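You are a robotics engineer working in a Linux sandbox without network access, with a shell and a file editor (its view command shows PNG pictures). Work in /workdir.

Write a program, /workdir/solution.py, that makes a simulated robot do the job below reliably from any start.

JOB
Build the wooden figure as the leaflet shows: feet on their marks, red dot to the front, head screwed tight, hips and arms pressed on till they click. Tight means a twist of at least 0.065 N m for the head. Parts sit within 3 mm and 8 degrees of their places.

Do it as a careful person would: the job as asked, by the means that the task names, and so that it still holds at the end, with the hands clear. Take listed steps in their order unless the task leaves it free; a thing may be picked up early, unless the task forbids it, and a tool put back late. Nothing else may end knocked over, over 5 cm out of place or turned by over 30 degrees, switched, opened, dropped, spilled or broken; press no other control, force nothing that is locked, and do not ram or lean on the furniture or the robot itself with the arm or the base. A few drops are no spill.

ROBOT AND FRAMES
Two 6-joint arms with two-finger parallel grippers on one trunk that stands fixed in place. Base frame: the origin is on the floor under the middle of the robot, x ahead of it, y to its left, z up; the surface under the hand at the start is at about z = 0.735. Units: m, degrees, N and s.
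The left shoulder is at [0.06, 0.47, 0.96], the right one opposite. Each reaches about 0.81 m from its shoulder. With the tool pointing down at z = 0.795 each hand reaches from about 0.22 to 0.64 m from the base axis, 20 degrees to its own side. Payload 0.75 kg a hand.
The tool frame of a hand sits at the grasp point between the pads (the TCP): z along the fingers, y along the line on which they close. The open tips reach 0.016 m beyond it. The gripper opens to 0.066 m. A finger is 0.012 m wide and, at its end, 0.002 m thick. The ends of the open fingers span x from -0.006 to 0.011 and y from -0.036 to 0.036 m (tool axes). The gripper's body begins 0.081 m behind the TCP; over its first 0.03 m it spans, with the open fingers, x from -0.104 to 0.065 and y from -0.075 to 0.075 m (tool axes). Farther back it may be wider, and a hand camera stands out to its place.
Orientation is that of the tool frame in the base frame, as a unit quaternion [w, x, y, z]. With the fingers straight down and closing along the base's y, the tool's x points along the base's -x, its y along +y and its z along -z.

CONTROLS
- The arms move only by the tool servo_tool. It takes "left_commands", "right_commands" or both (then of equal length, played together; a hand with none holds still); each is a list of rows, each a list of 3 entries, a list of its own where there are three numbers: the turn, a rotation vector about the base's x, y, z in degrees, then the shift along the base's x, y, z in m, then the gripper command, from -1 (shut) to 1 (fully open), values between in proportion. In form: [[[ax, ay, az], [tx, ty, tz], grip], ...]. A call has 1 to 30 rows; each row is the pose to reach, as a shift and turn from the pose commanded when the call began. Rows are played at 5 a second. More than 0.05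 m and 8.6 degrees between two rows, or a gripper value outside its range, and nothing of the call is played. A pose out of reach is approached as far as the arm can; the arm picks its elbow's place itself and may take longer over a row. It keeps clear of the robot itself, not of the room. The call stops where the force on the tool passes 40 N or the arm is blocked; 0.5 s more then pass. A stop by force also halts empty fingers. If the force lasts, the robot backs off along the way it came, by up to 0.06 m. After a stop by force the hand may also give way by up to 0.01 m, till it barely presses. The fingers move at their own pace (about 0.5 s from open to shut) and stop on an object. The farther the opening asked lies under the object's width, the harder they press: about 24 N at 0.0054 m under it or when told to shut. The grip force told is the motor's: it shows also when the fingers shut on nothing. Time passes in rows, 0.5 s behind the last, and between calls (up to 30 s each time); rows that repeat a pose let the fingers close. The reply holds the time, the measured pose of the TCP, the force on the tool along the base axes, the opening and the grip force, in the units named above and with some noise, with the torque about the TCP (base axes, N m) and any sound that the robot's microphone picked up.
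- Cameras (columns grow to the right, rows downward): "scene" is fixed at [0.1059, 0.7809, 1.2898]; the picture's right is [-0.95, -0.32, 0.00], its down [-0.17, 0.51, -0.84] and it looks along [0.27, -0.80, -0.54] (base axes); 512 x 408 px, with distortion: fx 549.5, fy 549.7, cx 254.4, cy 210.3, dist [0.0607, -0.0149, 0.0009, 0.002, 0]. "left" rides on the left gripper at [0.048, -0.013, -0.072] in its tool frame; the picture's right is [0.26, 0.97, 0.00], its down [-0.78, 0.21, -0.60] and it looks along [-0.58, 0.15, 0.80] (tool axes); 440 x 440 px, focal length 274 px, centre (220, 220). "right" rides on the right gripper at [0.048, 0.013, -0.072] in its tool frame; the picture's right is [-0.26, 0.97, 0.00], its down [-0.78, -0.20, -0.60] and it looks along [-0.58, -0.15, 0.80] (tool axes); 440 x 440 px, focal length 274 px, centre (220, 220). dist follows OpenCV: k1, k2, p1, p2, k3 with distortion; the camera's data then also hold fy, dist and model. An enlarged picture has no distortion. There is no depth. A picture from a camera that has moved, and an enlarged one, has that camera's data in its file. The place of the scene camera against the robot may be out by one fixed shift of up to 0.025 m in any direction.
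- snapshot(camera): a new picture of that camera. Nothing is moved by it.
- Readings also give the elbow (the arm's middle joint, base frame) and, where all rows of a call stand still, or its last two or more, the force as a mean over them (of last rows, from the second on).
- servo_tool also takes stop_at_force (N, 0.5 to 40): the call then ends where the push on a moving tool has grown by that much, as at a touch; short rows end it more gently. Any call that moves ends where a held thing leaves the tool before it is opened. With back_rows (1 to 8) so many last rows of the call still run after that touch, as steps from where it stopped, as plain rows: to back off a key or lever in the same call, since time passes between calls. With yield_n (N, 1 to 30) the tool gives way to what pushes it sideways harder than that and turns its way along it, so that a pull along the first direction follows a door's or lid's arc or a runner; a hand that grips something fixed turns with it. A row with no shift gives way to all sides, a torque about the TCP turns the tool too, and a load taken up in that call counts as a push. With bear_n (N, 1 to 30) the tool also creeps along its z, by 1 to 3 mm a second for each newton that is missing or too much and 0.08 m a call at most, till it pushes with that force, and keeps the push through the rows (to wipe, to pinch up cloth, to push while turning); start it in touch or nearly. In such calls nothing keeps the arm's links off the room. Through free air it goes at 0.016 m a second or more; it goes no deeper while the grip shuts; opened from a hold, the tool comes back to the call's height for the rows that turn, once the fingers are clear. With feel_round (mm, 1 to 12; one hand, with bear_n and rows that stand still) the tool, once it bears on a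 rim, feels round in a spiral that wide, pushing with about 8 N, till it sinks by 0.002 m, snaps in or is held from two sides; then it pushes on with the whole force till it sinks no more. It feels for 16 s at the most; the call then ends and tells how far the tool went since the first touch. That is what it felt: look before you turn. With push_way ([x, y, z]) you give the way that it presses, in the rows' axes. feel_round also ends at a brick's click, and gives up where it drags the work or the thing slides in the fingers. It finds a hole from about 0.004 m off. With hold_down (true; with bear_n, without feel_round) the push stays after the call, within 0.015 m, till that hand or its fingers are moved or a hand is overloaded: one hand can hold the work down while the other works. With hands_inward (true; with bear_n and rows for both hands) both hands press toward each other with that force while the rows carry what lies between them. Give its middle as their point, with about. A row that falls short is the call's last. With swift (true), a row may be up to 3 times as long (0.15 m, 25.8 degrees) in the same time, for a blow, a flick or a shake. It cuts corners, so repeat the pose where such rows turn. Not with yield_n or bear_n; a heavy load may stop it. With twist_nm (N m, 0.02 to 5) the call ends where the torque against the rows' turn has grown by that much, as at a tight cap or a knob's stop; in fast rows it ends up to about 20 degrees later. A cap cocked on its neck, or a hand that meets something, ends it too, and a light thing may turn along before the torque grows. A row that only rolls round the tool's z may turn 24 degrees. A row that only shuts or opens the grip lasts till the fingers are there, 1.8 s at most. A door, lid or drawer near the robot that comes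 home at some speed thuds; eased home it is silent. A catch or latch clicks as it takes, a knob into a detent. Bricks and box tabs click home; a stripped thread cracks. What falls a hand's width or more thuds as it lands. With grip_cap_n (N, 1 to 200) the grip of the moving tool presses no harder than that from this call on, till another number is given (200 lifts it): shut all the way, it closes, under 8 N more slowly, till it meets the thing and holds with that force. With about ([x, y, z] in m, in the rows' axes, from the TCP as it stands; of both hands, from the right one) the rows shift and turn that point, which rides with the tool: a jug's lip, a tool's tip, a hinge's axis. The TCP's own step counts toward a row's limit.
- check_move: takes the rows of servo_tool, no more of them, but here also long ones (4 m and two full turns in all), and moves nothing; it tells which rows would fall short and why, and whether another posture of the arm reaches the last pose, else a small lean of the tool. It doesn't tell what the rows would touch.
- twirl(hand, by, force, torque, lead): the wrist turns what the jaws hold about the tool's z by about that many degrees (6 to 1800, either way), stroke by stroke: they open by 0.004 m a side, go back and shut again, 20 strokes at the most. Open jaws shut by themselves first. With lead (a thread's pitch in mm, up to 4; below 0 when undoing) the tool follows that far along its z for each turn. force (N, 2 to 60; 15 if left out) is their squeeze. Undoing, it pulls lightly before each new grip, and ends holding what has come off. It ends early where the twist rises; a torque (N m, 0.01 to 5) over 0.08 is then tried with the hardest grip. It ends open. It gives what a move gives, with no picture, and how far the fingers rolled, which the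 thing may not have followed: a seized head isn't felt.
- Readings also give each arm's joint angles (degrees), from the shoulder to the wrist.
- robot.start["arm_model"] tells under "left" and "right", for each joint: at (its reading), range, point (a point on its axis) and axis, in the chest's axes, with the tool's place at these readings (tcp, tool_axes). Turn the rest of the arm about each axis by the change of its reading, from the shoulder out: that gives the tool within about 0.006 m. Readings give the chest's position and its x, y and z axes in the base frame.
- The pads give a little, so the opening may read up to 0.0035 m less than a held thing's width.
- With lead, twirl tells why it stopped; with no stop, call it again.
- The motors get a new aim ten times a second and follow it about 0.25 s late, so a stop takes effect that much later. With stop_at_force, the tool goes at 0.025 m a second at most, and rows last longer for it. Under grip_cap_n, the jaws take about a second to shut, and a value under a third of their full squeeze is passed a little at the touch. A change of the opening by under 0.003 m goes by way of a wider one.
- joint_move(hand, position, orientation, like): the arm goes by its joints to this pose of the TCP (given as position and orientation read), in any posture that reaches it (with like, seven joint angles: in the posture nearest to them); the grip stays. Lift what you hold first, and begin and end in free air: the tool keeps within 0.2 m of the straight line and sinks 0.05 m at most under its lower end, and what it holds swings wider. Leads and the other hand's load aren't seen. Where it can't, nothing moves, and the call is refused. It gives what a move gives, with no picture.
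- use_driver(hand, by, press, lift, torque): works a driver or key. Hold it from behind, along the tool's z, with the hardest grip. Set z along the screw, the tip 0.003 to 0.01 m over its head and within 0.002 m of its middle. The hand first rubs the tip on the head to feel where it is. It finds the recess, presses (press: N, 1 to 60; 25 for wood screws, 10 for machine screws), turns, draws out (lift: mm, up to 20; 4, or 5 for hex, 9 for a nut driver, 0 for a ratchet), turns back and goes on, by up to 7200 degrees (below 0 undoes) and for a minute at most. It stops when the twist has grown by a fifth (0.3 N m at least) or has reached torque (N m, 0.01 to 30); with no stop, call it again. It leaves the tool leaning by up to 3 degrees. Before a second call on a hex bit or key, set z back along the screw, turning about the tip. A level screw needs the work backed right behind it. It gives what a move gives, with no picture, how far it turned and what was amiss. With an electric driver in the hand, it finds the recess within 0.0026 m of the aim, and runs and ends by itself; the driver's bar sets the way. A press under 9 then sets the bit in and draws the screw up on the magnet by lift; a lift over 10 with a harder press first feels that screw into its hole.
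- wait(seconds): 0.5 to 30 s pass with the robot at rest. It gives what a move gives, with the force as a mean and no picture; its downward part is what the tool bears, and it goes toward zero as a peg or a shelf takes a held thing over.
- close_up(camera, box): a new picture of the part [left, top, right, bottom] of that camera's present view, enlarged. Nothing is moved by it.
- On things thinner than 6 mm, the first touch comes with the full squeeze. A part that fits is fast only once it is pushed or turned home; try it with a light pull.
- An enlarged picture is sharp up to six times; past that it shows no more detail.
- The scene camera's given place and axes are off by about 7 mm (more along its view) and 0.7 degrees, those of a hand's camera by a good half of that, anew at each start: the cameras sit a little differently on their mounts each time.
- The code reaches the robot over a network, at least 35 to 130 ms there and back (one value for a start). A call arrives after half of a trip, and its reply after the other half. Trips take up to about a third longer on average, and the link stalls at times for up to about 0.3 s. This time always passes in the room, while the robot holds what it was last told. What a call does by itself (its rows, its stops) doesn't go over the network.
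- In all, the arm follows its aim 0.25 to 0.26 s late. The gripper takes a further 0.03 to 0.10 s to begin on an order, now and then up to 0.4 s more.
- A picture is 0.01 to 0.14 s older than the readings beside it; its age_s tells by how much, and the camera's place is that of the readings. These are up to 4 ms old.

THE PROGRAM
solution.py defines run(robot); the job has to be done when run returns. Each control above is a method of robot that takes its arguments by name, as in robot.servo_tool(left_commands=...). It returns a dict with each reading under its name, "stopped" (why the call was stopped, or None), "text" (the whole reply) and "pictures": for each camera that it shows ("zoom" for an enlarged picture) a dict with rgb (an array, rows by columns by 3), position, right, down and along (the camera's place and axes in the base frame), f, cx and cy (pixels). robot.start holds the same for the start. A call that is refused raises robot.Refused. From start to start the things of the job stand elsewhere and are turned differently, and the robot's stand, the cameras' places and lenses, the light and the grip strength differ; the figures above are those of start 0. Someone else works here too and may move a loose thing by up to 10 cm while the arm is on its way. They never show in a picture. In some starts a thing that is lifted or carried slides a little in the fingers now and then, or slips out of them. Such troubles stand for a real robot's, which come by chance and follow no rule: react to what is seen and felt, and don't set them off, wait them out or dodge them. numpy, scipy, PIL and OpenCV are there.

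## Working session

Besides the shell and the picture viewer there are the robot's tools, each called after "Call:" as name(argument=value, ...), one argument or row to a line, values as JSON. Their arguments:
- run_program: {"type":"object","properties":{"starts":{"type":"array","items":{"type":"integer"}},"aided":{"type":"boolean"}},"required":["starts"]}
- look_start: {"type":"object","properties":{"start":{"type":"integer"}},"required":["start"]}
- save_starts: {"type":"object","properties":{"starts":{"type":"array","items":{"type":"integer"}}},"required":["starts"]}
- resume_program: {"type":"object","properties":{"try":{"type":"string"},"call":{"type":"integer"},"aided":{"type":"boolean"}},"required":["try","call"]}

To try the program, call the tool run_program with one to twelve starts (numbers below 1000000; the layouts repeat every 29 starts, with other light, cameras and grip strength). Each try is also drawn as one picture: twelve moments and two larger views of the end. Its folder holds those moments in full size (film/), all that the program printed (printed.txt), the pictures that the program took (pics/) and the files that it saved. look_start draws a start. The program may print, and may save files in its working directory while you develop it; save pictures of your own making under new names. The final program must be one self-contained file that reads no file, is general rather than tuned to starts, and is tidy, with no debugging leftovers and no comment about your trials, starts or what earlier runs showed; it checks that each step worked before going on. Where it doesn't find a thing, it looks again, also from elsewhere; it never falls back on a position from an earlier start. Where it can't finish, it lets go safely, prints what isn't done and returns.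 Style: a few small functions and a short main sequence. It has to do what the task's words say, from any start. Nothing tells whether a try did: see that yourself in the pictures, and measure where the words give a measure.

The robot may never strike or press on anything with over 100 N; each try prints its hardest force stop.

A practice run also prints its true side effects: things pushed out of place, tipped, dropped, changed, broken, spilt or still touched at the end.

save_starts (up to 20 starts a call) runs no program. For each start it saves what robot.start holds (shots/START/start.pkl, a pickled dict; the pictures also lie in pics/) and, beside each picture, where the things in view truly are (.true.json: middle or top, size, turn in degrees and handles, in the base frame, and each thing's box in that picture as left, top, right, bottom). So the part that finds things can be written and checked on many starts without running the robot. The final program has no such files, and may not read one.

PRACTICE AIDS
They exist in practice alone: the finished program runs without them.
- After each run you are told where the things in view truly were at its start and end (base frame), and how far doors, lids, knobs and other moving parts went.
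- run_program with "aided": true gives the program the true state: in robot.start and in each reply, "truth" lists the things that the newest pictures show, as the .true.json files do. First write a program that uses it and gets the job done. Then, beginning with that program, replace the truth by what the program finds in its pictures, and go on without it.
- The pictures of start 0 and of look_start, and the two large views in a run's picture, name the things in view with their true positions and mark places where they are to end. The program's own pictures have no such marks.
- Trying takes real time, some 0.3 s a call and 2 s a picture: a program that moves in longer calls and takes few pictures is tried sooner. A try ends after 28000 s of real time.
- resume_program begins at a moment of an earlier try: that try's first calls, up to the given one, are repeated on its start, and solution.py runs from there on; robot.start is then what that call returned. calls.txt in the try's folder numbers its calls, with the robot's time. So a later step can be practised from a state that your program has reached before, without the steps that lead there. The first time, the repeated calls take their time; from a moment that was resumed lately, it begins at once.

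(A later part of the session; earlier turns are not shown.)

View /workdir/tmp/m.png

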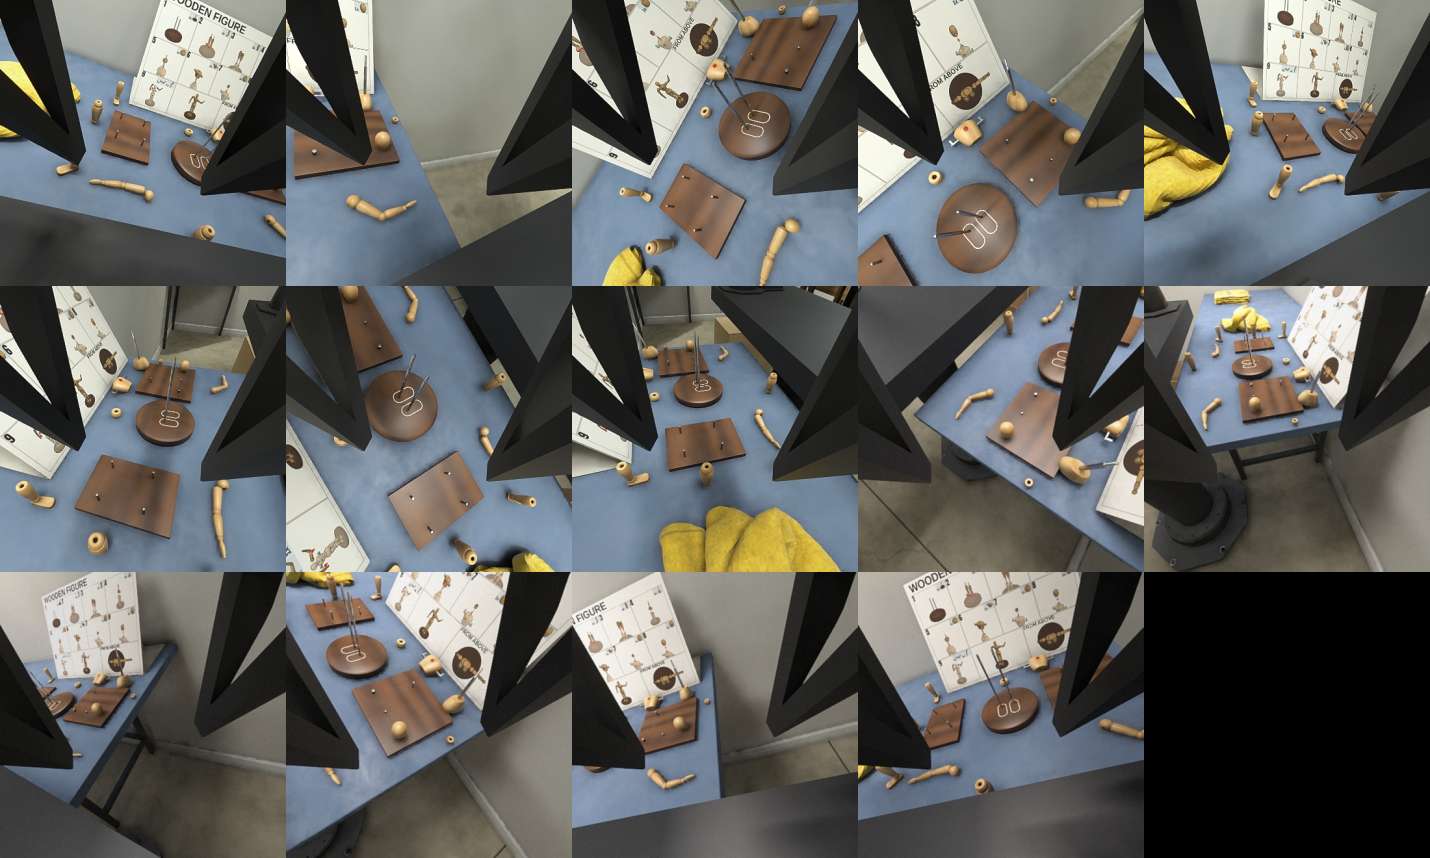

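```bash
cd /workdir; ls; wc -l src/*.py dev/*.py
```

```text
__pycache__
bak
build.py
dev
dev0.py
kin.py
montage.py
pics
runs
shots
showlog.py
solution.py
src
start0
tmp
tools_truth.py
  134 src/a_geometry.py
  126 src/b_shapes.py
  211 src/c_vision.py
  165 src/d_hand.py
  203 src/e_world.py
  173 src/f_calibrate.py
   47 src/g_survey.py
  154 src/h_plan.py
  231 src/i_handle.py
   18 dev/a1.py
   39 dev/cal.py
   83 dev/common.py
   15 dev/h1.py
   19 dev/h2.py
   10 dev/h3.py
    8 dev/sv.py
 1636 total
```

```bash
cd /workdir; cat src/a_geometry.py src/b_shapes.py
```

```text
"""Builds the wooden figure with two soft arms, guided by the two hand cameras."""
import itertools
import re
from collections import namedtuple
from functools import cache, cached_property

import cv2
import numpy as np
from scipy.optimize import least_squares
from scipy.spatial import ConvexHull, cKDTree
from scipy.spatial.transform import Rotation

cv2.setNumThreads(1)
inv, norm, rad, deg = np.linalg.inv, np.linalg.norm, np.radians, np.degrees

# ---------------------------------------------------------------- geometry

TABLE, BOARD, DISC = 0.735, 0.747, 0.7555
UP = np.array([0.0, 0.0, 1.0])
SIDE = {"left": -1, "right": 1}
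JOINT_LOW, JOINT_HIGH = rad([-175, -104, 2, -175, -105, -175]), rad([175, 70, 170, 175, 126, 175])
UPPER_ARM, FOREARM, WRIST = np.array([0.0595, 0.0, 0.3]), 0.3, 0.1997


def spin(axis, angle):
    """4 x 4 turns about a coordinate axis, for one angle or an array of them."""
    i, j = (axis + 1) % 3, (axis + 2) % 3
    T = np.zeros(np.shape(angle) + (4, 4))
    T[..., axis, axis] = T[..., 3, 3] = 1
    T[..., i, i] = T[..., j, j] = np.cos(angle)
    T[..., j, i] = np.sin(angle)
    T[..., i, j] = -T[..., j, i]
    return T


def shift(x, y, z):
    T = np.eye(4)
    T[:3, 3] = x, y, z
    return T


def placed(T, origins):
    """The turns of the poses T at other origins."""
    T = np.array(np.broadcast_to(T, np.broadcast_shapes(T.shape[:-2], np.shape(origins)[:-1]) + (4, 4)))
    T[..., :3, 3] = origins
    return T


def raised(T, height):
    return placed(T, T[..., :3, 3] + height * UP)


def twist(x):
    """The pose that a rotation vector and a shift stand for."""
    T = shift(*x[3:6])
    T[:3, :3] = cv2.Rodrigues(np.array(x[:3], float))[0]
    return T


def turn_of(T):
    return Rotation.from_matrix(T[..., :3, :3]).as_rotvec()


def nudge(T, x):
    """T turned about its own origin and shifted, both along the parent's axes."""
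    moved = twist(x) @ T
    moved[:3, 3] = T[:3, 3] + x[3:6]
    return moved


def backed(T, distance):
    """Tool poses drawn back along the fingers."""
    return T @ shift(0, 0, -distance)


def gap(A, B):
    """The nudge that takes pose A to pose B."""
    return np.r_[turn_of(B @ inv(A)), B[:3, 3] - A[:3, 3]]


def apply(T, points):
    return points @ np.swapaxes(T[..., :3, :3], -1, -2) + (T[..., None, :3, 3] if T.ndim > 2 else T[:3, 3])


def unit(v):
    return v / np.maximum(norm(v, axis=-1, keepdims=True), 1e-12)


def heading(v):
    return np.arctan2(v[1], v[0])


def wrap(angle):
    return (angle + np.pi) % (2 * np.pi) - np.pi


def tool_turn(azimuth, lean, roll=0.0):
    """Fingers pointing down, then leant towards the azimuth and rolled (degrees)."""
    return spin(2, rad(azimuth)) @ spin(1, rad(180 - lean)) @ spin(2, rad(roll))


def shoulder(side):
    return np.array([0.06, -0.47 * SIDE[side], 0.96])


def links(side, q):
    """Poses of the elbow, the wrist and the tool at the joint angles q (... x 6)."""
    elbow = shift(*shoulder(side)) @ spin(2, q[..., 0]) @ spin(1, q[..., 1]) @ shift(*UPPER_ARM)
    wrist = elbow @ spin(1, q[..., 2]) @ shift(0, 0, FOREARM) @ spin(2, q[..., 3])
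    return elbow, wrist, wrist @ spin(1, q[..., 4]) @ spin(2, q[..., 5]) @ shift(0, 0, WRIST)


def joints(side, T, offsets=0.0):
    """Joint angles for tool poses, and by how much they clear the limits (below 0: out of reach)."""
    w = T[..., :3, 3] - WRIST * T[..., :3, 2] - shoulder(side)
    upper, kink = norm(UPPER_ARM), np.arctan2(UPPER_ARM[0], UPPER_ARM[2])
    c = ((w * w).sum(-1) - upper**2 - FOREARM**2) / (2 * upper * FOREARM)
    bend = np.arccos(np.clip(c, -1, 1))
    yaw = np.arctan2(w[..., 1], w[..., 0])
    pitch = np.arctan2(np.hypot(w[..., 0], w[..., 1]), w[..., 2]) - kink
    pitch = pitch - np.arctan2(FOREARM * np.sin(bend), upper + FOREARM * np.cos(bend))
    M = spin(1, -pitch - bend - kink) @ spin(2, -yaw) @ T
    q = np.stack([yaw, pitch, bend + kink, np.arctan2(M[..., 1, 2], M[..., 0, 2]),
                  np.arccos(np.clip(M[..., 2, 2], -1, 1)), np.arctan2(M[..., 2, 1], -M[..., 2, 0])], -1) - offsets
    room = np.minimum(q - JOINT_LOW, JOINT_HIGH - q).min(-1)
    return q, np.minimum(np.minimum(room, q[..., 4] - rad(10)), (0.985 - c) * 3)


def camera_mount(side):
    s = SIDE[side]
    u, _, v = np.linalg.svd([[-0.2558 * s, -0.7763, -0.5762], [0.9667, -0.2054 * s, -0.1525 * s], [0, -0.596, 0.803]])
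    T = shift(0.0482, 0.0128 * s, -0.0726)
    T[:3, :3] = u @ v
    return T


# ---------------------------------------------------------------- shapes, as convex lumps (sizes in mm)

# An outline of a material is not traced where it lies over one of the materials listed with it.
MATERIALS = {"wood": ["wood"], "brown": ["wood", "metal", "brown"], "metal": ["wood", "metal"],
             "black": ["black", "wood"], "mark": ["wood", "metal"]}


class Lump:
    def __init__(self, points, kind="wood", traced=True):
        self.points, self.kind, self.traced = np.reshape(points, (-1, 3)) / 1000, kind, traced

    @cached_property
    def planes(self):
        return ConvexHull(self.points).equations

    @cached_property
    def skin(self):
        """Points about 2.5 mm apart all over the surface."""
        if self.kind == "mark":
            return self.points
        patches = []
        for corners in self.points[ConvexHull(self.points).simplices]:
            n = int(np.ptp(corners, axis=0).max() / 0.002) + 2
            a, b = np.triu_indices(n)
            patches.append(np.c_[a, b - a, n - 1 - b] @ corners / (n - 1))
        return thinned(np.vstack(patches), 0.0025)


def thinned(points, spacing):
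    """One point from each cell of a grid."""
    cells = np.rint(points / spacing).astype(np.int64) @ [1, 1 << 20, 1 << 40]
    return points[np.unique(cells, return_index=True)[1]]


def skin_of(shape):
    return np.vstack([lump.skin for lump in shape])


def rings(rows, power=2.0, count=24):
    """Superellipses with the rows (z, radius) or (z, half width, half depth)."""
    a = np.arange(count) * 2 * np.pi / count
    c, s = (np.sign(v) * abs(v) ** (2 / power) for v in (np.cos(a), np.sin(a)))
    return np.vstack([np.c_[row[1] * c, row[-1] * s, np.full(count, row[0])] for row in rows])


def ball(radius):
    return rings([(radius * np.sin(a), radius * np.cos(a)) for a in rad(np.arange(-80, 81, 20))], count=16)


def box(x, y, z):
    return np.array(list(itertools.product(x, y, z)), float)


def limb(points, x, z, angle):
    """Points laid from (x, z) along the direction that is turned by the angle from up towards x."""
    return apply(shift(x, 0, z) @ spin(1, rad(angle)), points)


def turned(*rows):
    return Lump(rings(rows))


def arm_shape(*joints_xz):
    """An arm about the middle of its shoulder ball, from the (x, z) of its top, elbow, wrist and tip."""
    profiles = [[(0, 6.5), (0.12, 6.9), (0.3, 6.9), (0.6, 6.1), (0.88, 5.3)],
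                [(0.1, 5.4), (0.3, 6.0), (0.55, 5.4), (0.93, 4.0)],
                [(0.1, 2.9, 3.6), (0.3, 4.2, 5.2), (0.5, 4.6, 5.6), (0.75, 4.0, 4.9), (1, 2.0, 2.5)]]
    lumps = [Lump(ball(8.8))]
    for (a, b), profile in zip(itertools.pairwise(np.array(joints_xz)), profiles):
        rows = [(row[0] * norm(b - a), *row[1:]) for row in profile]
        lumps.append(Lump(limb(rings(rows, count=16), *a, deg(np.arctan2(*(b - a))))))
    return lumps + [Lump(ball(r) + [x, 0, z]) for (x, z), r in zip(joints_xz[1:3], (5.4, 3.8))]


def foot_mark(x):
    a = np.arange(32) * np.pi / 16 + np.pi / 32
    return Lump(np.c_[x + 9.1 * np.cos(a), 8.55 * np.sin(a) + np.where(a < np.pi, 19.2, -1.0), 0 * a], "mark")


def finger_shape(s):
    tip = np.array([(-1.3, 0, 16), (8.9, 0, 16), (8.4, 1.7, 16), (-1.5, 1, 16),
                    (-16.8, 4.3, -26), (18.1, 4.8, -26), (16.2, 21.1, -26), (-17.3, 19.5, -26)])
    root = np.vstack([tip[4:], box((-30, 33), (3, 30), (-60, -45))])
    return [Lump(tip * [1, s, 1], "black"), Lump(root * [1, s, 1], "black", False)]


FINGERS = [finger_shape(1), finger_shape(-1)]
GRIPPER_BODY = [Lump(box((-30, 30), (-78, 78), (-125, -77)), "black", False),
                Lump(box((-104, -30), (-25, 25), (-135, -93)), "black", False),
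                Lump(box((38, 66), (-28, 28), (-95, -68)), "black", False)]
SHAPES = {
    "base": [foot_mark(13), foot_mark(-13),
             Lump(rings([(-6.3, 62), (-3.2, 61.2), (-0.9, 58.9), (0, 55.7)], count=64), "brown"),
             Lump(rings([(-20.5, 62), (-6.3, 62)], count=64), "brown", False)]
            + [Lump(rings([(0, 1.8), (119.5, 1.8), (123.5, 0.8)], count=12) + [x, 0, 0], "metal") for x in (13, -13)],
    "shin": [turned((16, 4.9), (22, 5.7), (30, 7.0), (38, 8.2), (44, 8.55), (48, 8.4), (52, 8.0), (56, 6.8)),
             Lump(ball(5.7) + [0, 0, 12.2]),
             Lump(np.vstack([rings([(0, r), (7.5, r)], 2.6, 16) + [0, y, 0] for y, r in ((-1.7, 6.3), (19.4, 6.8))]))],
    "thigh": [turned((9, 7.1), (20, 8.6), (30, 9.8), (36, 10.5), (40, 10.7), (45, 9.8)),
              turned((0, 5.1), (2, 6.4), (4, 7), (6, 7), (8, 6.3), (9.5, 5)),
              turned((45, 7.5), (47, 8.35), (49, 8.75), (51, 8.75), (53, 8.25), (56, 6.35))],
    "hips": [Lump(rings([(0, 22.3, 13.4), (3, 24.1, 14.8), (8, 25.1, 15.3), (14, 23.6, 14.2), (20, 21.2, 12.8),
                         (28, 16.3, 10)], 2.45, 32)),
             Lump(box((-2.45, 2.45), (-2.45, 2.45), (28, 83)), "metal"),
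             Lump(rings([(83, 1.7), (102.3, 1.7), (103, 1.1)], count=12), "metal")],
    "waist": [turned((0, 9.9), (2, 11), (4.5, 11.8), (7, 12.05), (9.5, 11.8), (12, 11), (14, 9.9))],
    "chest": [Lump(rings([(0, 15.9, 10.1), (10, 18.9, 11.7), (20, 21.6, 13.3), (28, 23.6, 14.4), (34, 24, 14.7),
                          (39, 22.3, 12.7), (42, 18, 10.3)], 2.5, 32))]
             + [Lump(box((20 * s, 39.6 * s), (-2.6, 2.6), (23.6, 25.4)), "metal") for s in (1, -1)]
             + [Lump(box((34 * s, 38 * s), (-1.9, 1.9), (25.4, 35)), "metal") for s in (1, -1)],
    "neck": [turned((0, 6.1), (2, 6.75), (5.5, 7), (9, 6.75), (11, 6.1))],
    "head": [turned((0, 6.7), (3, 8.7), (7, 10.5), (12, 11.95), (17, 12.8), (21, 12.9), (25, 12.1), (28, 10.8),
                    (31, 8.5), (33, 5.2), (34, 1.8))],
    "hanging arm": arm_shape((9.3, -5.4), (20.9, -41.8), (25.8, -74.8), (27, -96.1)),
    "waving arm": arm_shape((-8, 0.7), (-44.1, 3.6), (-64.5, 30.7), (-75.1, 48.8)),
}


def untraced(shape):
    """The same shape as mere background, which hides outlines or blends with them."""
    return [Lump(lump.points * 1000, lump.kind, False) for lump in shape if lump.kind != "mark"]


BACKGROUND = {name: untraced(shape) for name, shape in SHAPES.items()}
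```

```bash
cd /workdir; cat src/c_vision.py
```

```text
# ---------------------------------------------------------------- fitting shapes to pictures

TABLE_TINT = np.array([-0.52, 0.005])


def tints(rgb):
    """Warmth and greenness of colours, both independent of the brightness."""
    r, g, b = np.moveaxis(np.log(rgb + 6.0), -1, 0)
    return np.stack([r - b, g - (r + b) / 2], -1)


def soft(x):
    return np.clip(0.5 + x, 0, 1)


def colour_classes(rgb, cast):
    """How much each colour looks like each material, from 0 to 1."""
    warmth, green = np.moveaxis(tints(rgb) - cast, -1, 0)
    light = rgb.max(-1)
    warm = soft((warmth - 0.2) / 0.15) * soft((light - 18) / 12)
    yellow = green / np.maximum(warmth, 0.25)
    return {"warm": warm, "wood": warm * soft((yellow - 0.07) / 0.08) * soft((0.42 - yellow) / 0.1),
            "brown": warm * soft((0.07 - yellow) / 0.08) * soft((yellow + 0.27) / 0.1),
            "red": warm * soft((-0.3 - yellow) / 0.1) * soft((warmth - 0.6) / 0.2),
            "cloth": soft((warmth - 0.7) / 0.2) * soft((green - 0.33) / 0.1),
            "shade": soft((warmth + 0.17) / 0.2) * soft((green - 0.02) / 0.05),
            "blue": soft((-0.3 - warmth) / 0.15) * soft((light - 24) / 15),
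            "black": soft((70 - light) / 40)}


def colour_cast(rgb, known):
    """How far the table's blue is off in a picture; the known cast if it shows little of the table."""
    tint = tints(cv2.GaussianBlur(rgb.astype(np.float32), (0, 0), 1.5))
    table = (tint[..., 0] < -0.22) & (rgb.max(-1) > 80)
    return np.median(tint[table], 0) - TABLE_TINT if table.mean() > 0.08 else known


class View:
    """A picture with its lens, its camera's pose and colour cast, and the grippers as they stood."""

    def __init__(self, picture, camera, cast, fingers, other_hand):
        self.rgb = np.ascontiguousarray(picture["rgb"])
        self.f, self.centre = picture["f"], np.array([picture["cx"], picture["cy"]]) - 0.5
        self.size = np.array(self.rgb.shape[1::-1])
        self.camera, self.cast, self.fingers, self.other_hand = camera, cast, fingers, other_hand

    def pixels(self, points):
        return self.project(apply(inv(self.camera), points))

    def bodies(self, things, camera=None):
        """The (shape, pose) of the things and then of the grippers, in the camera's frame."""
        seen = inv(self.camera if camera is None else camera)
        return [(shape, seen @ T) for shape, T in things + self.other_hand] + self.fingers

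    def project(self, X):
        return X[..., :2] / np.maximum(X[..., 2:], 0.004) * self.f + self.centre

    def ray(self, uv):
        return unit(np.append((uv - self.centre) / self.f, np.ones(np.shape(uv)[:-1] + (1,)), -1))

    def shows(self, uv, border=2):
        return ((uv > border) & (uv < self.size - 1 - border)).all(-1)

    def sample(self, uv, image=None):
        image = self.rgb if image is None else image
        return cv2.remap(image, uv.astype(np.float32), None, cv2.INTER_LINEAR, borderMode=cv2.BORDER_REPLICATE)

    def classes(self):
        return colour_classes(cv2.GaussianBlur(self.rgb.astype(np.float32), (0, 0), 0.7), self.cast)


def paint(image, uv, value=1):
    """Fills the convex hull of the points."""
    cv2.fillConvexPoly(image, cv2.convexHull(np.rint(np.clip(uv, -9000, 9000) * 8).astype(np.int32)), value, shift=3)


def outline(view, lump, T, spacing):
    """Points of a lump that lie on its outline in the picture, with the outward normals there."""
    uv = view.project(apply(T, lump.points))
    first = cv2.convexHull(uv.astype(np.float32), returnPoints=False)[:, 0]
    second = np.roll(first, -1)
    side = uv[second] - uv[first]
    length = norm(side, axis=1) + 1e-9
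    run = np.cumsum(length)
    at = np.arange(spacing / 2, run[-1], max(spacing, run[-1] / 400))
    k = np.searchsorted(run, at)
    back = ((run[k] - at) / length[k])[:, None]
    return lump.points[first[k]] * back + lump.points[second[k]] * (1 - back), unit(side[k, ::-1] * [1, -1])


def hidden(X, lump, T):
    """Which points (camera frame) lie behind a lump at the pose T."""
    normals = lump.planes[:, :3] @ T[:3, :3].T
    start, rate = lump.planes[:, 3] - normals @ T[:3, 3] - 0.0004, X @ normals.T
    t = -start / np.where(abs(rate) < 1e-9, 1e-9, rate)
    enter, leave = np.where(rate < 0, t, 0).max(1), np.where(rate > 0, t, 9).min(1)
    return (enter < leave) & (enter < 1)


def visible_edges(view, bodies, spacing):
    """Rows of (body, material, point, normal) for the outlines that nothing hides or blends with."""
    cover = {kind: np.zeros(view.size[::-1], np.uint8) for kind in MATERIALS}
    lumps = []
    for index, (shape, T) in enumerate(bodies):
        for lump in shape:
            X = apply(T, lump.points)
            uv = view.project(X)
            if X[:, 2].max() > 0.01 and (uv.max(0) > 0).all() and (uv.min(0) < view.size).all():
                paint(cover[lump.kind], uv)
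                lumps.append((index, lump, T))
    rows = [np.zeros((0, 7))]
    for index, lump, T in lumps:
        if lump.traced:
            points, normals = outline(view, lump, T, spacing)
            X = apply(T, points)
            uv = view.project(X)
            keep = view.shows(uv, 4)
            x, y = np.clip(np.rint(uv + 3 * normals), 0, view.size - 1).astype(int).T
            for kind in MATERIALS[lump.kind]:
                keep &= cover[kind][y, x] == 0
            for _, other, To in lumps:
                if other.kind == "black" != lump.kind and keep.any():
                    keep[keep] = ~hidden(X[keep], other, To)
            label = np.tile([index, list(MATERIALS).index(lump.kind)], (keep.sum(), 1))
            rows.append(np.c_[label, points[keep], normals[keep]])
    return np.vstack(rows)


def find_edges(view, uv, normals, kinds, reach):
    """Offsets along the normals to the edges that best suit the materials, and how clear these are."""
    step = max(0.5, reach / 14)
    s = np.arange(-17, 18) * step + 0.0
    s = np.r_[s[0] - np.arange(5, 0, -1) * step, s, s[-1] + np.arange(1, 6) * step]
    rgb = view.sample(uv[:, None] + s[:, None] * normals[:, None]).astype(np.float32)
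    rgb = cv2.GaussianBlur(rgb, (7, 1), max(0.6 / step, 0.6), sigmaY=1e-3)
    root = np.sqrt(rgb + 4)
    slope = np.gradient(root, axis=1) / min(step, 1.0)
    contrast, rise = norm(slope, axis=2), slope.sum(2) / 1.7
    hue = norm(np.gradient(tints(rgb + 8) * [7, 22], axis=1), axis=2) / min(step, 1.0) + 0.35 * contrast
    wide = max(1, round(2 / step))
    look = colour_classes(rgb, view.cast)
    inner, outer = (lambda a: np.roll(a, wide, 1)), (lambda a: np.roll(a, -wide, 1))
    wooden = np.maximum(inner(0.2 * look["warm"] + 0.8 * look["wood"]), inner(look["shade"]) * outer(look["blue"]))
    pale = root.min(2)
    score = np.choose(kinds[:, None], [
        hue * wooden * (1 - 0.8 * outer(look["wood"])),
        hue * inner(look["warm"]) * (1 - outer(look["warm"])),
        (0.4 * contrast + 0.25 * hue) * (1 - 0.8 * inner(np.maximum(look["blue"], look["wood"]))),
        np.maximum(rise, 0) * inner(look["black"]),
        0.5 * (pale - np.maximum(np.roll(pale, 2 * wide, 1), np.roll(pale, -2 * wide, 1))),
    ])
    k = (score * np.exp(-0.5 * (s / reach) ** 2) * (abs(s) <= 1.22 * reach)).argmax(1)
    sharp = np.choose(kinds[:, None], [contrast + 0.3 * hue] * 3 + [contrast, pale])
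    n, k = np.arange(len(k)), np.clip(k, 3, len(s) - 4)
    clear = score[n, k]
    for _ in range(2):
        k = k + np.argmax([sharp[n, k - 1], sharp[n, k], sharp[n, k + 1]], 0) - 1
    a, b, c = sharp[n, k - 1], sharp[n, k], sharp[n, k + 1]
    return s[k] + step * np.clip(0.5 * (a - c) / np.minimum(a - 2 * b + c, -1e-6), -1, 1), soft((clear - 0.3) / 0.3)


Fit = namedtuple("Fit", "x information support")


def fit(views, scene, sigma, reaches, start=None):
    """Finds the parameters x under which the outlines of scene(x) lie on the edges in the pictures.

    scene(x) lists, for each view, its (shape, pose in the camera's frame); sigma is the spread of
    each parameter about 0, and reaches are the search ranges (m) of the successive rounds.
    support[view][body] counts the outline points that found their edge, and all that are in sight.
    """
    sigma = np.asarray(sigma, float)
    x = np.zeros(len(sigma)) if start is None else np.array(start, float)
    for reach in reaches:
        now, moved = scene(x), [scene(x + step) for step in np.eye(len(x)) * 1e-6]
        rates, misses, trusts, scales, owners = [], [], [], [], []
        for v, view in enumerate(views):
            rows = visible_edges(view, now[v], 7)
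            if not len(rows):
                continue
            body, kinds, normals = rows[:, 0].astype(int), rows[:, 1].astype(int), rows[:, 5:]
            points = np.c_[rows[:, 2:5], np.ones(len(rows))]
            poses = np.array([T for _, T in now[v]])
            X = np.einsum("nij,nj->ni", poses[body], points)[:, :3]
            pixel = np.median(X[:, 2]) / view.f
            pixels = np.clip(reach / pixel, 2.5, 70)
            miss, trust = find_edges(view, view.project(X), normals, kinds, pixels)
            pull = np.c_[normals, -(normals * X[:, :2]).sum(1) / X[:, 2]] * view.f / X[:, 2:]
            change = (np.array([[T for _, T in m[v]] for m in moved]) - poses)[:, :, :3].reshape(len(x), -1, 12) * 1e6
            noise = 1.0 + 0.0003 / pixel
            rates.append(np.einsum("knp,np->nk", change[:, body], (pull[:, :, None] * points[:, None]).reshape(-1, 12))
                         / noise)
            misses.append(miss / noise)
            trusts.append(trust * np.where(kinds == 2, 0.5, 1))
            scales.append(np.full(len(miss), max(pixels / 4, 0.4 + 0.0001 / pixel) / noise))
            owners.append(np.c_[np.full(len(miss), v), body])
        support = [np.zeros((len(bodies), 2)) for bodies in now]
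        if not rates:
            return Fit(x, np.diag(sigma**-2), support)
        J, miss, trust, scale = (np.concatenate(a) for a in (rates, misses, trusts, scales))
        step = np.zeros(len(x))
        for widen in (3, 2, 1.4, 1, 1):
            weight = trust / (1 + ((miss - J @ step) / (scale * widen)) ** 2) ** 2
            information = (J.T * weight) @ J + np.diag(sigma**-2)
            step = np.linalg.solve(information, J.T @ (weight * miss) - x / sigma**2)
        x = x + step
    for (v, body), good in zip(np.vstack(owners), (abs(miss - J @ step) < 0.65) & (trust > 0.2)):
        support[v][body] += good, 1
    return Fit(x, information, support)
```

```bash
cd /workdir; cat src/d_hand.py src/e_world.py
```

```text
# ---------------------------------------------------------------- the robot

FULL_OPENING = 0.066
BACKLASH = rad([0.15, 0.65, 0.3, 0.05, 0.05, 0.05])
PLAIN_FINGERS = [untraced(finger) for finger in FINGERS]


class Trouble(Exception):
    """A step has not worked, but another attempt may."""


class Rig:
    """The robot with its two hands, its newest readings and the number of clicks it has heard."""

    def __init__(self, robot):
        self.robot, self.readings, self.clicks = robot, dict(robot.start), 0
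        self.hands = [Hand(self, side) for side in SIDE]

    def call(self, control, **arguments):
        try:
            reply = getattr(self.robot, control)(**arguments)
        except self.robot.Refused as refusal:
            raise Trouble(f"{control} was refused: {refusal}")
        self.readings.update(reply)
        self.clicks += bool(re.search("heard:.*(snap|click)", reply["text"]))
        return reply


class Hand:
    """One arm. Poses are true ones: the readings corrected by the calibration."""

    def __init__(self, rig, side):
        self.rig, self.side = rig, side
        self.offsets, self.stand, self.mount = np.zeros(6), np.eye(4), camera_mount(side)
        self.cast, self.lag, self.grip = np.array([0.1, 0.0]), np.zeros(6), 1.0
        self.held, self.hold, self.command = None, None, self.reading

    def read(self, name):
        return self.rig.readings[f"{self.side}_{name}"]

    @property
    def other(self):
        return self.rig.hands[self is self.rig.hands[0]]

    @property
    def opening(self):
        return self.read("grip_width")

    @property
    def reading(self):
        T = shift(*self.read("position"))
        T[:3, :3] = Rotation.from_quat(np.roll(self.read("orientation"), -1)).as_matrix()
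        return T

    @property
    def q(self):
        return joints(self.side, self.reading)[0]

    @property
    def tool(self):
        return self.tool_at(self.q)

    def tool_at(self, q):
        return self.stand @ links(self.side, q + self.offsets)[2]

    def solve(self, T):
        return joints(self.side, inv(self.stand) @ T, self.offsets)

    def rows(self, aims):
        """Rows of servo_tool that lead from the present joint angles through the aims."""
        lead = wrap(joints(self.side, self.command)[0] - self.q)
        return [gap(self.command, T) for T in links(self.side, np.asarray(aims) + lead)[2]]

    def servo(self, rows, **options):
        commands = [[deg(row[:3]).tolist(), row[3:].tolist(), self.grip] for row in rows]
        reply = self.rig.call("servo_tool", **{self.side + "_commands": commands}, **options)
        self.command = self.reading if reply["stopped"] else nudge(self.command, rows[-1])
        return reply

    def take_command(self):
        """Commands the pose that is read, so that the commanded pose is known from here on."""
        self.command = self.reading
        self.rig.call("joint_move", hand=self.side, position=list(self.read("position")),
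                      orientation=list(self.read("orientation")), like=list(self.read("joint angles")))

    def roll(self, angle, step, **options):
        """Turns the last joint alone by the angle, so many degrees a row."""
        angles = np.linspace(0, angle, int(abs(angle) / rad(step)) + 2)[1:]
        return self.servo([np.r_[self.command[:3, 2] * a, 0, 0, 0] for a in np.r_[angles, angle, angle]], **options)

    def spaced(self, corners, step, angle):
        """Joint angles along straight joint moves through the corners, in steps of limited size."""
        path = []
        for a, b in itertools.pairwise(corners):
            T = links(self.side, np.linspace(a, b, 7))[2]
            far = norm(np.diff(T[:, :3, 3], axis=0), axis=1).max() * 6 / step
            wide = max(norm(turn_of(T[1:] @ inv(T[:-1])), axis=1).max() * 6, abs(b - a).max() / 1.5) / rad(angle)
            path += list(np.linspace(a, b, int(max(far, wide)) + 2)[1:])

    def play(self, path, touching=False):
        """Follows joint angles, leading each joint by the play that its friction causes."""
        while len(path):
            part, path = path[:24], path[24:]
            start, lag, aims = self.q, self.lag, [self.q]
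            for q, step in zip(part, np.diff(np.vstack([start, part]), axis=0)):
                lag = np.clip(lag + 5 * step, -BACKLASH, BACKLASH)
                aims.append(q + lag - self.lag)
            aims = self.spaced(aims, 0.046, 8)[:29]
            reply = self.servo(self.rows(np.vstack([aims, aims[-1]])))
            self.lag = self.lag + aims[-1] - self.q
            if not touching or reply["stopped"]:
                self.lag = np.clip(self.lag, -BACKLASH, BACKLASH)
            if reply["stopped"]:
                raise Trouble(f"the {self.side} hand was stopped: {reply['stopped']}")

    def line(self, goal, step=0.012, touching=False):
        """Moves the tool straight to a pose."""
        start = self.tool
        way = gap(start, goal)
        count = int(max(norm(way[3:]) / step, norm(way[:3]) / (8 * step))) + 1
        path, room = self.solve(np.array([nudge(start, way * k / count) for k in range(1, count + 1)]))
        if room.min() < -rad(4) or abs(np.diff(np.vstack([self.q, path]), axis=0)).max() > 1:
            raise Trouble(f"the {self.side} hand cannot reach that far")
        self.play(path, touching)

    def settle(self, goal, within=0.001, attempts=4):
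        """Repeats small corrections till the tool rests near the pose; gives the distance that is left."""
        for attempt in range(attempts + 1):
            miss = gap(self.tool, goal)
            miss = np.hypot(norm(miss[3:]), 0.05 * norm(miss[:3]))
            if miss < within or attempt == attempts:
                return miss
            self.line(goal)

    def open_to(self, width, **options):
        self.grip = float(np.clip(2 * width / FULL_OPENING - 1, -1, 1))
        self.servo(np.zeros((4, 6)), **options)

    def gripper(self, T, fingers=PLAIN_FINGERS):
        """The (shape, pose) of the fingers of this hand with its tool at T."""
        return [(shape, T @ shift(0, s * self.opening / 2, 0)) for shape, s in zip(fingers, (1, -1))]

    def look(self, point=None, radius=0.0):
        """A picture of the whole view, or one enlarged to the ball of that radius about a point."""
        if point is None:
            reply = self.rig.call("snapshot", camera=self.side)
        else:
            X = apply(inv(self.tool @ self.mount), point)
            half = float(np.clip(274 * radius / max(X[2], 0.01), 37, 220))
            u, v = np.clip(220 + 274 * X[:2] / max(X[2], 0.01), half, 440 - half).tolist()
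            reply = self.rig.call("close_up", camera=self.side, box=[u - half, v - half, u + half, v + half])
        picture = next(iter(reply["pictures"].values()))
        camera = self.tool @ self.mount
        if point is None:
            self.cast = colour_cast(picture["rgb"], self.cast)
        other = self.other.gripper(self.other.tool, FINGERS) + [(GRIPPER_BODY, self.other.tool)]
        return View(picture, camera, self.cast, self.gripper(inv(self.mount)), other)

    def aimed(self, point, turns, distance, dip=0.0):
        """Tool poses with the given turns whose camera sees the point so many degrees off the fingertips."""
        sight = np.stack([0 * dip, -np.sin(rad(dip)), np.cos(rad(dip))], -1) * np.asarray(distance)[..., None]
        return placed(turns, point - (turns[..., :3, :3] @ apply(self.mount, sight)[..., None])[..., 0])


# ---------------------------------------------------------------- the table top, and moving clear of it

def gripper_balls():
    """Balls (x, y, z, radius, side of the finger that carries it) which fill a shut gripper, in m."""
    balls = []
    for z, s in itertools.product((14.5, 11, 6, 0, -8, -18, -30, -45, -60), (1, -1)):
        t = (16 - z) / 42
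        r = max(1.5, 1.2 + 7.3 * t)
        balls += [(x, s * (0.7 + 11.7 * t), z, r, s) for x in np.linspace(0.8 * r - 1.3 - 15.5 * t, 8.9 + 9.2 * t - 0.8 * r, 3)]
    balls += [(x, y, -93, 23, 0) for x in (-16, 16) for y in np.linspace(-62, 62, 5)]
    balls += [(x, 0, -118, 35, 0) for x in (-82, -50)] + [(52, y, -82, 23, 0) for y in (-13, 13)]
    balls += [(0, 0, z, 46, 0) for z in (-130, -165, -200)]
    return np.array(balls) * [0.001, 0.001, 0.001, 0.001, 1]


BALLS = gripper_balls()
BALL_SKIN = unit(ball(1)[::3])


def arm_balls(hand, q, opening):
    """Centres and radii of balls that fill the gripper and the forearm at the joint angles q (n x 6)."""
    elbow, wrist, tool = (hand.stand @ T for T in links(hand.side, q + hand.offsets))
    centres = apply(tool, BALLS[:, :3] + np.outer(BALLS[:, 4], [0, opening / 2, 0]))
    forearm = np.linspace(wrist[:, :3, 3], elbow[:, :3, 3], 6, axis=1)[:, 1:]
    return np.concatenate([centres, forearm], 1), np.r_[BALLS[:, 3], [0.045] * 5]


class Thing:
    def __init__(self, name, pose):
        self.name, self.pose, self.shape = name, pose, SHAPES[name]

    @property
    def skin(self):
        return apply(self.pose, skin_of(self.shape))

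    @property
    def middle(self):
        points = self.skin
        return (points.min(0) + points.max(0)) / 2


class Room:
    """What a hand has to keep clear of: points of things, the table and the robot's own stand."""

    def __init__(self, points):
        self.tree = cKDTree(np.vstack(points + [[0, 0, 0]]))

    def distance(self, points, limit=0.08, lift=0.0):
        near = np.minimum(self.tree.query(points, distance_upper_bound=limit)[0], limit)
        stand = np.hypot(np.maximum(points[..., 0] - 0.175, 0), np.maximum(points[..., 2] - 0.845, 0))
        column = np.hypot(norm(abs(points[..., :2]) - [0.06, 0.47], axis=-1), np.maximum(points[..., 2] - 0.97, 0))
        floor = points[..., 2] - TABLE
        return np.min([near, floor + lift * (floor > 0.0019), stand, column - 0.06], 0)

    def clearance(self, hand, q, opening, load=None, lift=0.0):
        """The least gap at each of the joint angles q; load holds points that ride on the tool."""
        centres, radii = arm_balls(hand, q, opening)
        small = radii < 0.012
        gaps = [(self.distance(centres[:, pick], limit, lift * (pick is small)) - radii[pick]).min(1)
                for pick, limit in ((small, 0.04), (~small, 0.075))]
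        if load is not None:
            gaps.append(self.distance(apply(hand.tool_at(q), load), 0.03).min(1))
        return np.min(gaps, 0)


def arm_skin(hand, q, opening, margin=0.012):
    centres, radii = arm_balls(hand, np.reshape(q, (-1, 6)), opening)
    return thinned((centres[:, :, None] + (radii[:, None, None] + margin) * BALL_SKIN).reshape(-1, 3), 0.008)


# A part, what it goes onto, its place in the figure (mm), and how far it slides down from the tip that it meets.
Step = namedtuple("Step", "name support place slide")
STEPS = [Step("shin", "base", (13, 0, 0), 123.5), Step("shin", "base", (-13, 0, 0), 123.5),
         Step("thigh", "base", (13, 0, 56), 67.5), Step("thigh", "base", (-13, 0, 56), 67.5),
         Step("hips", "base", (0, 0, 112), 11.5), Step("waist", "hips", (0, 0, 140), 75),
         Step("chest", "hips", (0, 0, 154), 61), Step("neck", "hips", (0, 0, 196), 19), Step("head", "hips", (0, 0, 207), 8),
         Step("hanging arm", "chest", (36, 0, 188), 9.6), Step("waving arm", "chest", (-36, 0, 188), 9.6)]
SLACK = np.array([0.006, 0.006, 0.035, 0.0004, 0.0004, 0.0004, 0.008, 0.008, 0.06, 0.0003, 0.0003, 0.0004])


def frames_of(base, slack):
    """The figure's frame as the base, the hips and the chest carry it, given the slack of the last two."""
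    hips = base @ shift(0, 0, 0.118) @ twist(slack[:6]) @ shift(0, 0, -0.118)
    return {"base": base, "hips": hips, "chest": hips @ shift(0, 0, 0.175) @ twist(slack[6:]) @ shift(0, 0, -0.175)}


class World:
    """The base's pose, the steps that are done on it, the loose parts, and points of everything else."""

    def __init__(self):
        self.base, self.slack, self.done, self.loose = None, np.zeros(12), [], []
        x, y = (a.ravel() for a in np.mgrid[0.2:0.8:0.012, -0.4:0.6:0.012])
        self.fixed = np.c_[x, y, np.clip(0.88 + 1.6 * (x - 0.5) + 0.9 * np.maximum(-0.2 - y, 0), 0.88, 1.02)]

    def bodies(self, base, slack):
        """The (shape, pose) of the base and the parts on it; the neck has too much play to be traced."""
        frames = frames_of(base, slack)
        return [(SHAPES["base"], base)] + [
            ((BACKGROUND if step.name == "neck" else SHAPES)[step.name],
             frames.get(step.name, frames[step.support]) @ shift(*np.array(step.place) / 1000)) for step in self.done]

    @property
    def figure(self):
        if self.base is None:
            return []
        names = ["base"] + [step.name for step in self.done]
        return [Thing(name, pose) for name, (_, pose) in zip(names, self.bodies(self.base, self.slack))]

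    def built_shape(self):
        """The lumps of the parts on the base, in the base's frame."""
        return [Lump(apply(pose, lump.points) * 1000, lump.kind, lump.traced)
                for shape, pose in self.bodies(np.eye(4), self.slack)[1:] for lump in shape]

    def seat(self, step):
        return frames_of(self.base, self.slack)[step.support] @ shift(*np.array(step.place) / 1000)

    def tip(self, step):
        return apply(self.seat(step), UP * (step.slide - 8.6 * step.name.endswith("arm")) / 1000)

    def room(self, without=(), hand=None):
        """The obstacles but for some things; with a hand, its other hand is one of them."""
        points = [self.fixed] + [thing.skin for thing in self.figure + self.loose if thing not in without]
        return Room(points + ([arm_skin(hand.other, hand.other.q, hand.other.opening)] if hand else []))

    def background(self, without=()):
        return [(BACKGROUND[thing.name], thing.pose) for thing in self.figure + self.loose if thing not in without]


def level(base):
    """The base's pose as it stands flat on the table."""
    return shift(*base[:2, 3], DISC) @ spin(2, heading(base[:, 0]))


def load_of(thing, hold):
    """Sparse points of a thing in the frame of the tool that holds it."""
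    return thinned(apply(hold, skin_of(thing.shape)), 0.007)


def home(hand):
    return placed(tool_turn(25 * SIDE[hand.side], 10), [0.3, -0.38 * SIDE[hand.side], 1.08])


def detours(hand, T):
    """Joint angles of the pose T itself and of poses above it, behind it and nearer to the shoulder."""
    inward = unit((shoulder(hand.side) - T[:3, 3]) * [1, 1, 0])
    ways = [height * UP - back * T[:3, 2] + near * inward for height, back, near in [
        (0, 0, 0), (0.05, 0, 0), (0.02, 0.05, 0), (0.11, 0, 0), (0.08, 0.04, 0.04), (0.18, 0, 0.03), (0.24, 0, 0.08)]]
    q, room = hand.solve(placed(T, T[:3, 3] + np.array(ways)))
    return [q[0]] + list(q[1:][room[1:] > 0])


def route(hand, room, start, goal, margin=0.02):
    """The shortest of a few joint paths that keeps the margin, save near its ends, or None."""
    load = load_of(hand.held, hand.hold) if hand.held else None
    first, last = (detours(hand, hand.tool_at(q)) for q in (start, goal))
    rest = hand.solve(home(hand))[0]
    choices = [[start, a, *middle, b, goal] for a in first for b in last for middle in ([], [rest], [(a + b + rest) / 3])]
    choices.sort(key=lambda c: (abs(np.diff(c, axis=0)) * [3, 3, 2, 1, 1, 0.7]).max(1).sum())
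    ends = np.array([start, goal])
    at_ends, places = room.clearance(hand, ends, hand.opening, load), hand.tool_at(ends)[:, :3, 3]
    checked = {}

    def clear(a, b):
        key = a.tobytes() + b.tobytes()
        if key not in checked:
            q = hand.spaced([a, b], 0.014, 5)
            away = norm(hand.tool_at(q)[:, None, :3, 3] - places, axis=2)
            needed = np.minimum(margin, (np.minimum(at_ends, 0.012) - 0.002 + 0.2 * away).min(1))
            checked[key] = (room.clearance(hand, q, hand.opening, load) > needed).all()
        return checked[key]

    for corners in choices:
        corners = [corners[0]] + [b for a, b in itertools.pairwise(corners) if abs(a - b).max() > 1e-3]
        if all(clear(a, b) for a, b in itertools.pairwise(corners)):
            return hand.spaced(corners + [goal], 0.028, 6)


def travel(world, hand, goal, within=0.004):
    """Takes a hand to a pose along a free path; the other hand makes way where it has to."""
    q, reach = hand.solve(goal)
    if reach < -rad(3):
        raise Trouble(f"a place is out of the {hand.side} hand's reach")
    path = route(hand, world.room([hand.held], hand), hand.q, q)
    if path is None and norm(gap(hand.other.tool, home(hand.other))[3:]) > 0.05:
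        travel_home(world, hand.other)
        path = route(hand, world.room([hand.held], hand), hand.q, q)
    if path is None:
        path = route(hand, world.room([hand.held], hand), hand.q, q, 0.008)
    if path is None:
        raise Trouble(f"there is no free path for the {hand.side} hand")
    hand.play(path)
    if hand.settle(goal, within) > within + 0.008:
        raise Trouble(f"the {hand.side} hand did not get to its place")


def travel_home(world, hand):
    for margin in (0.02, 0.008, 0.0):
        path = route(hand, world.room([hand.held], hand), hand.q, hand.solve(home(hand))[0], margin)
        if path is not None:
            return hand.play(path)
    raise Trouble(f"the {hand.side} hand has no free way back")
```

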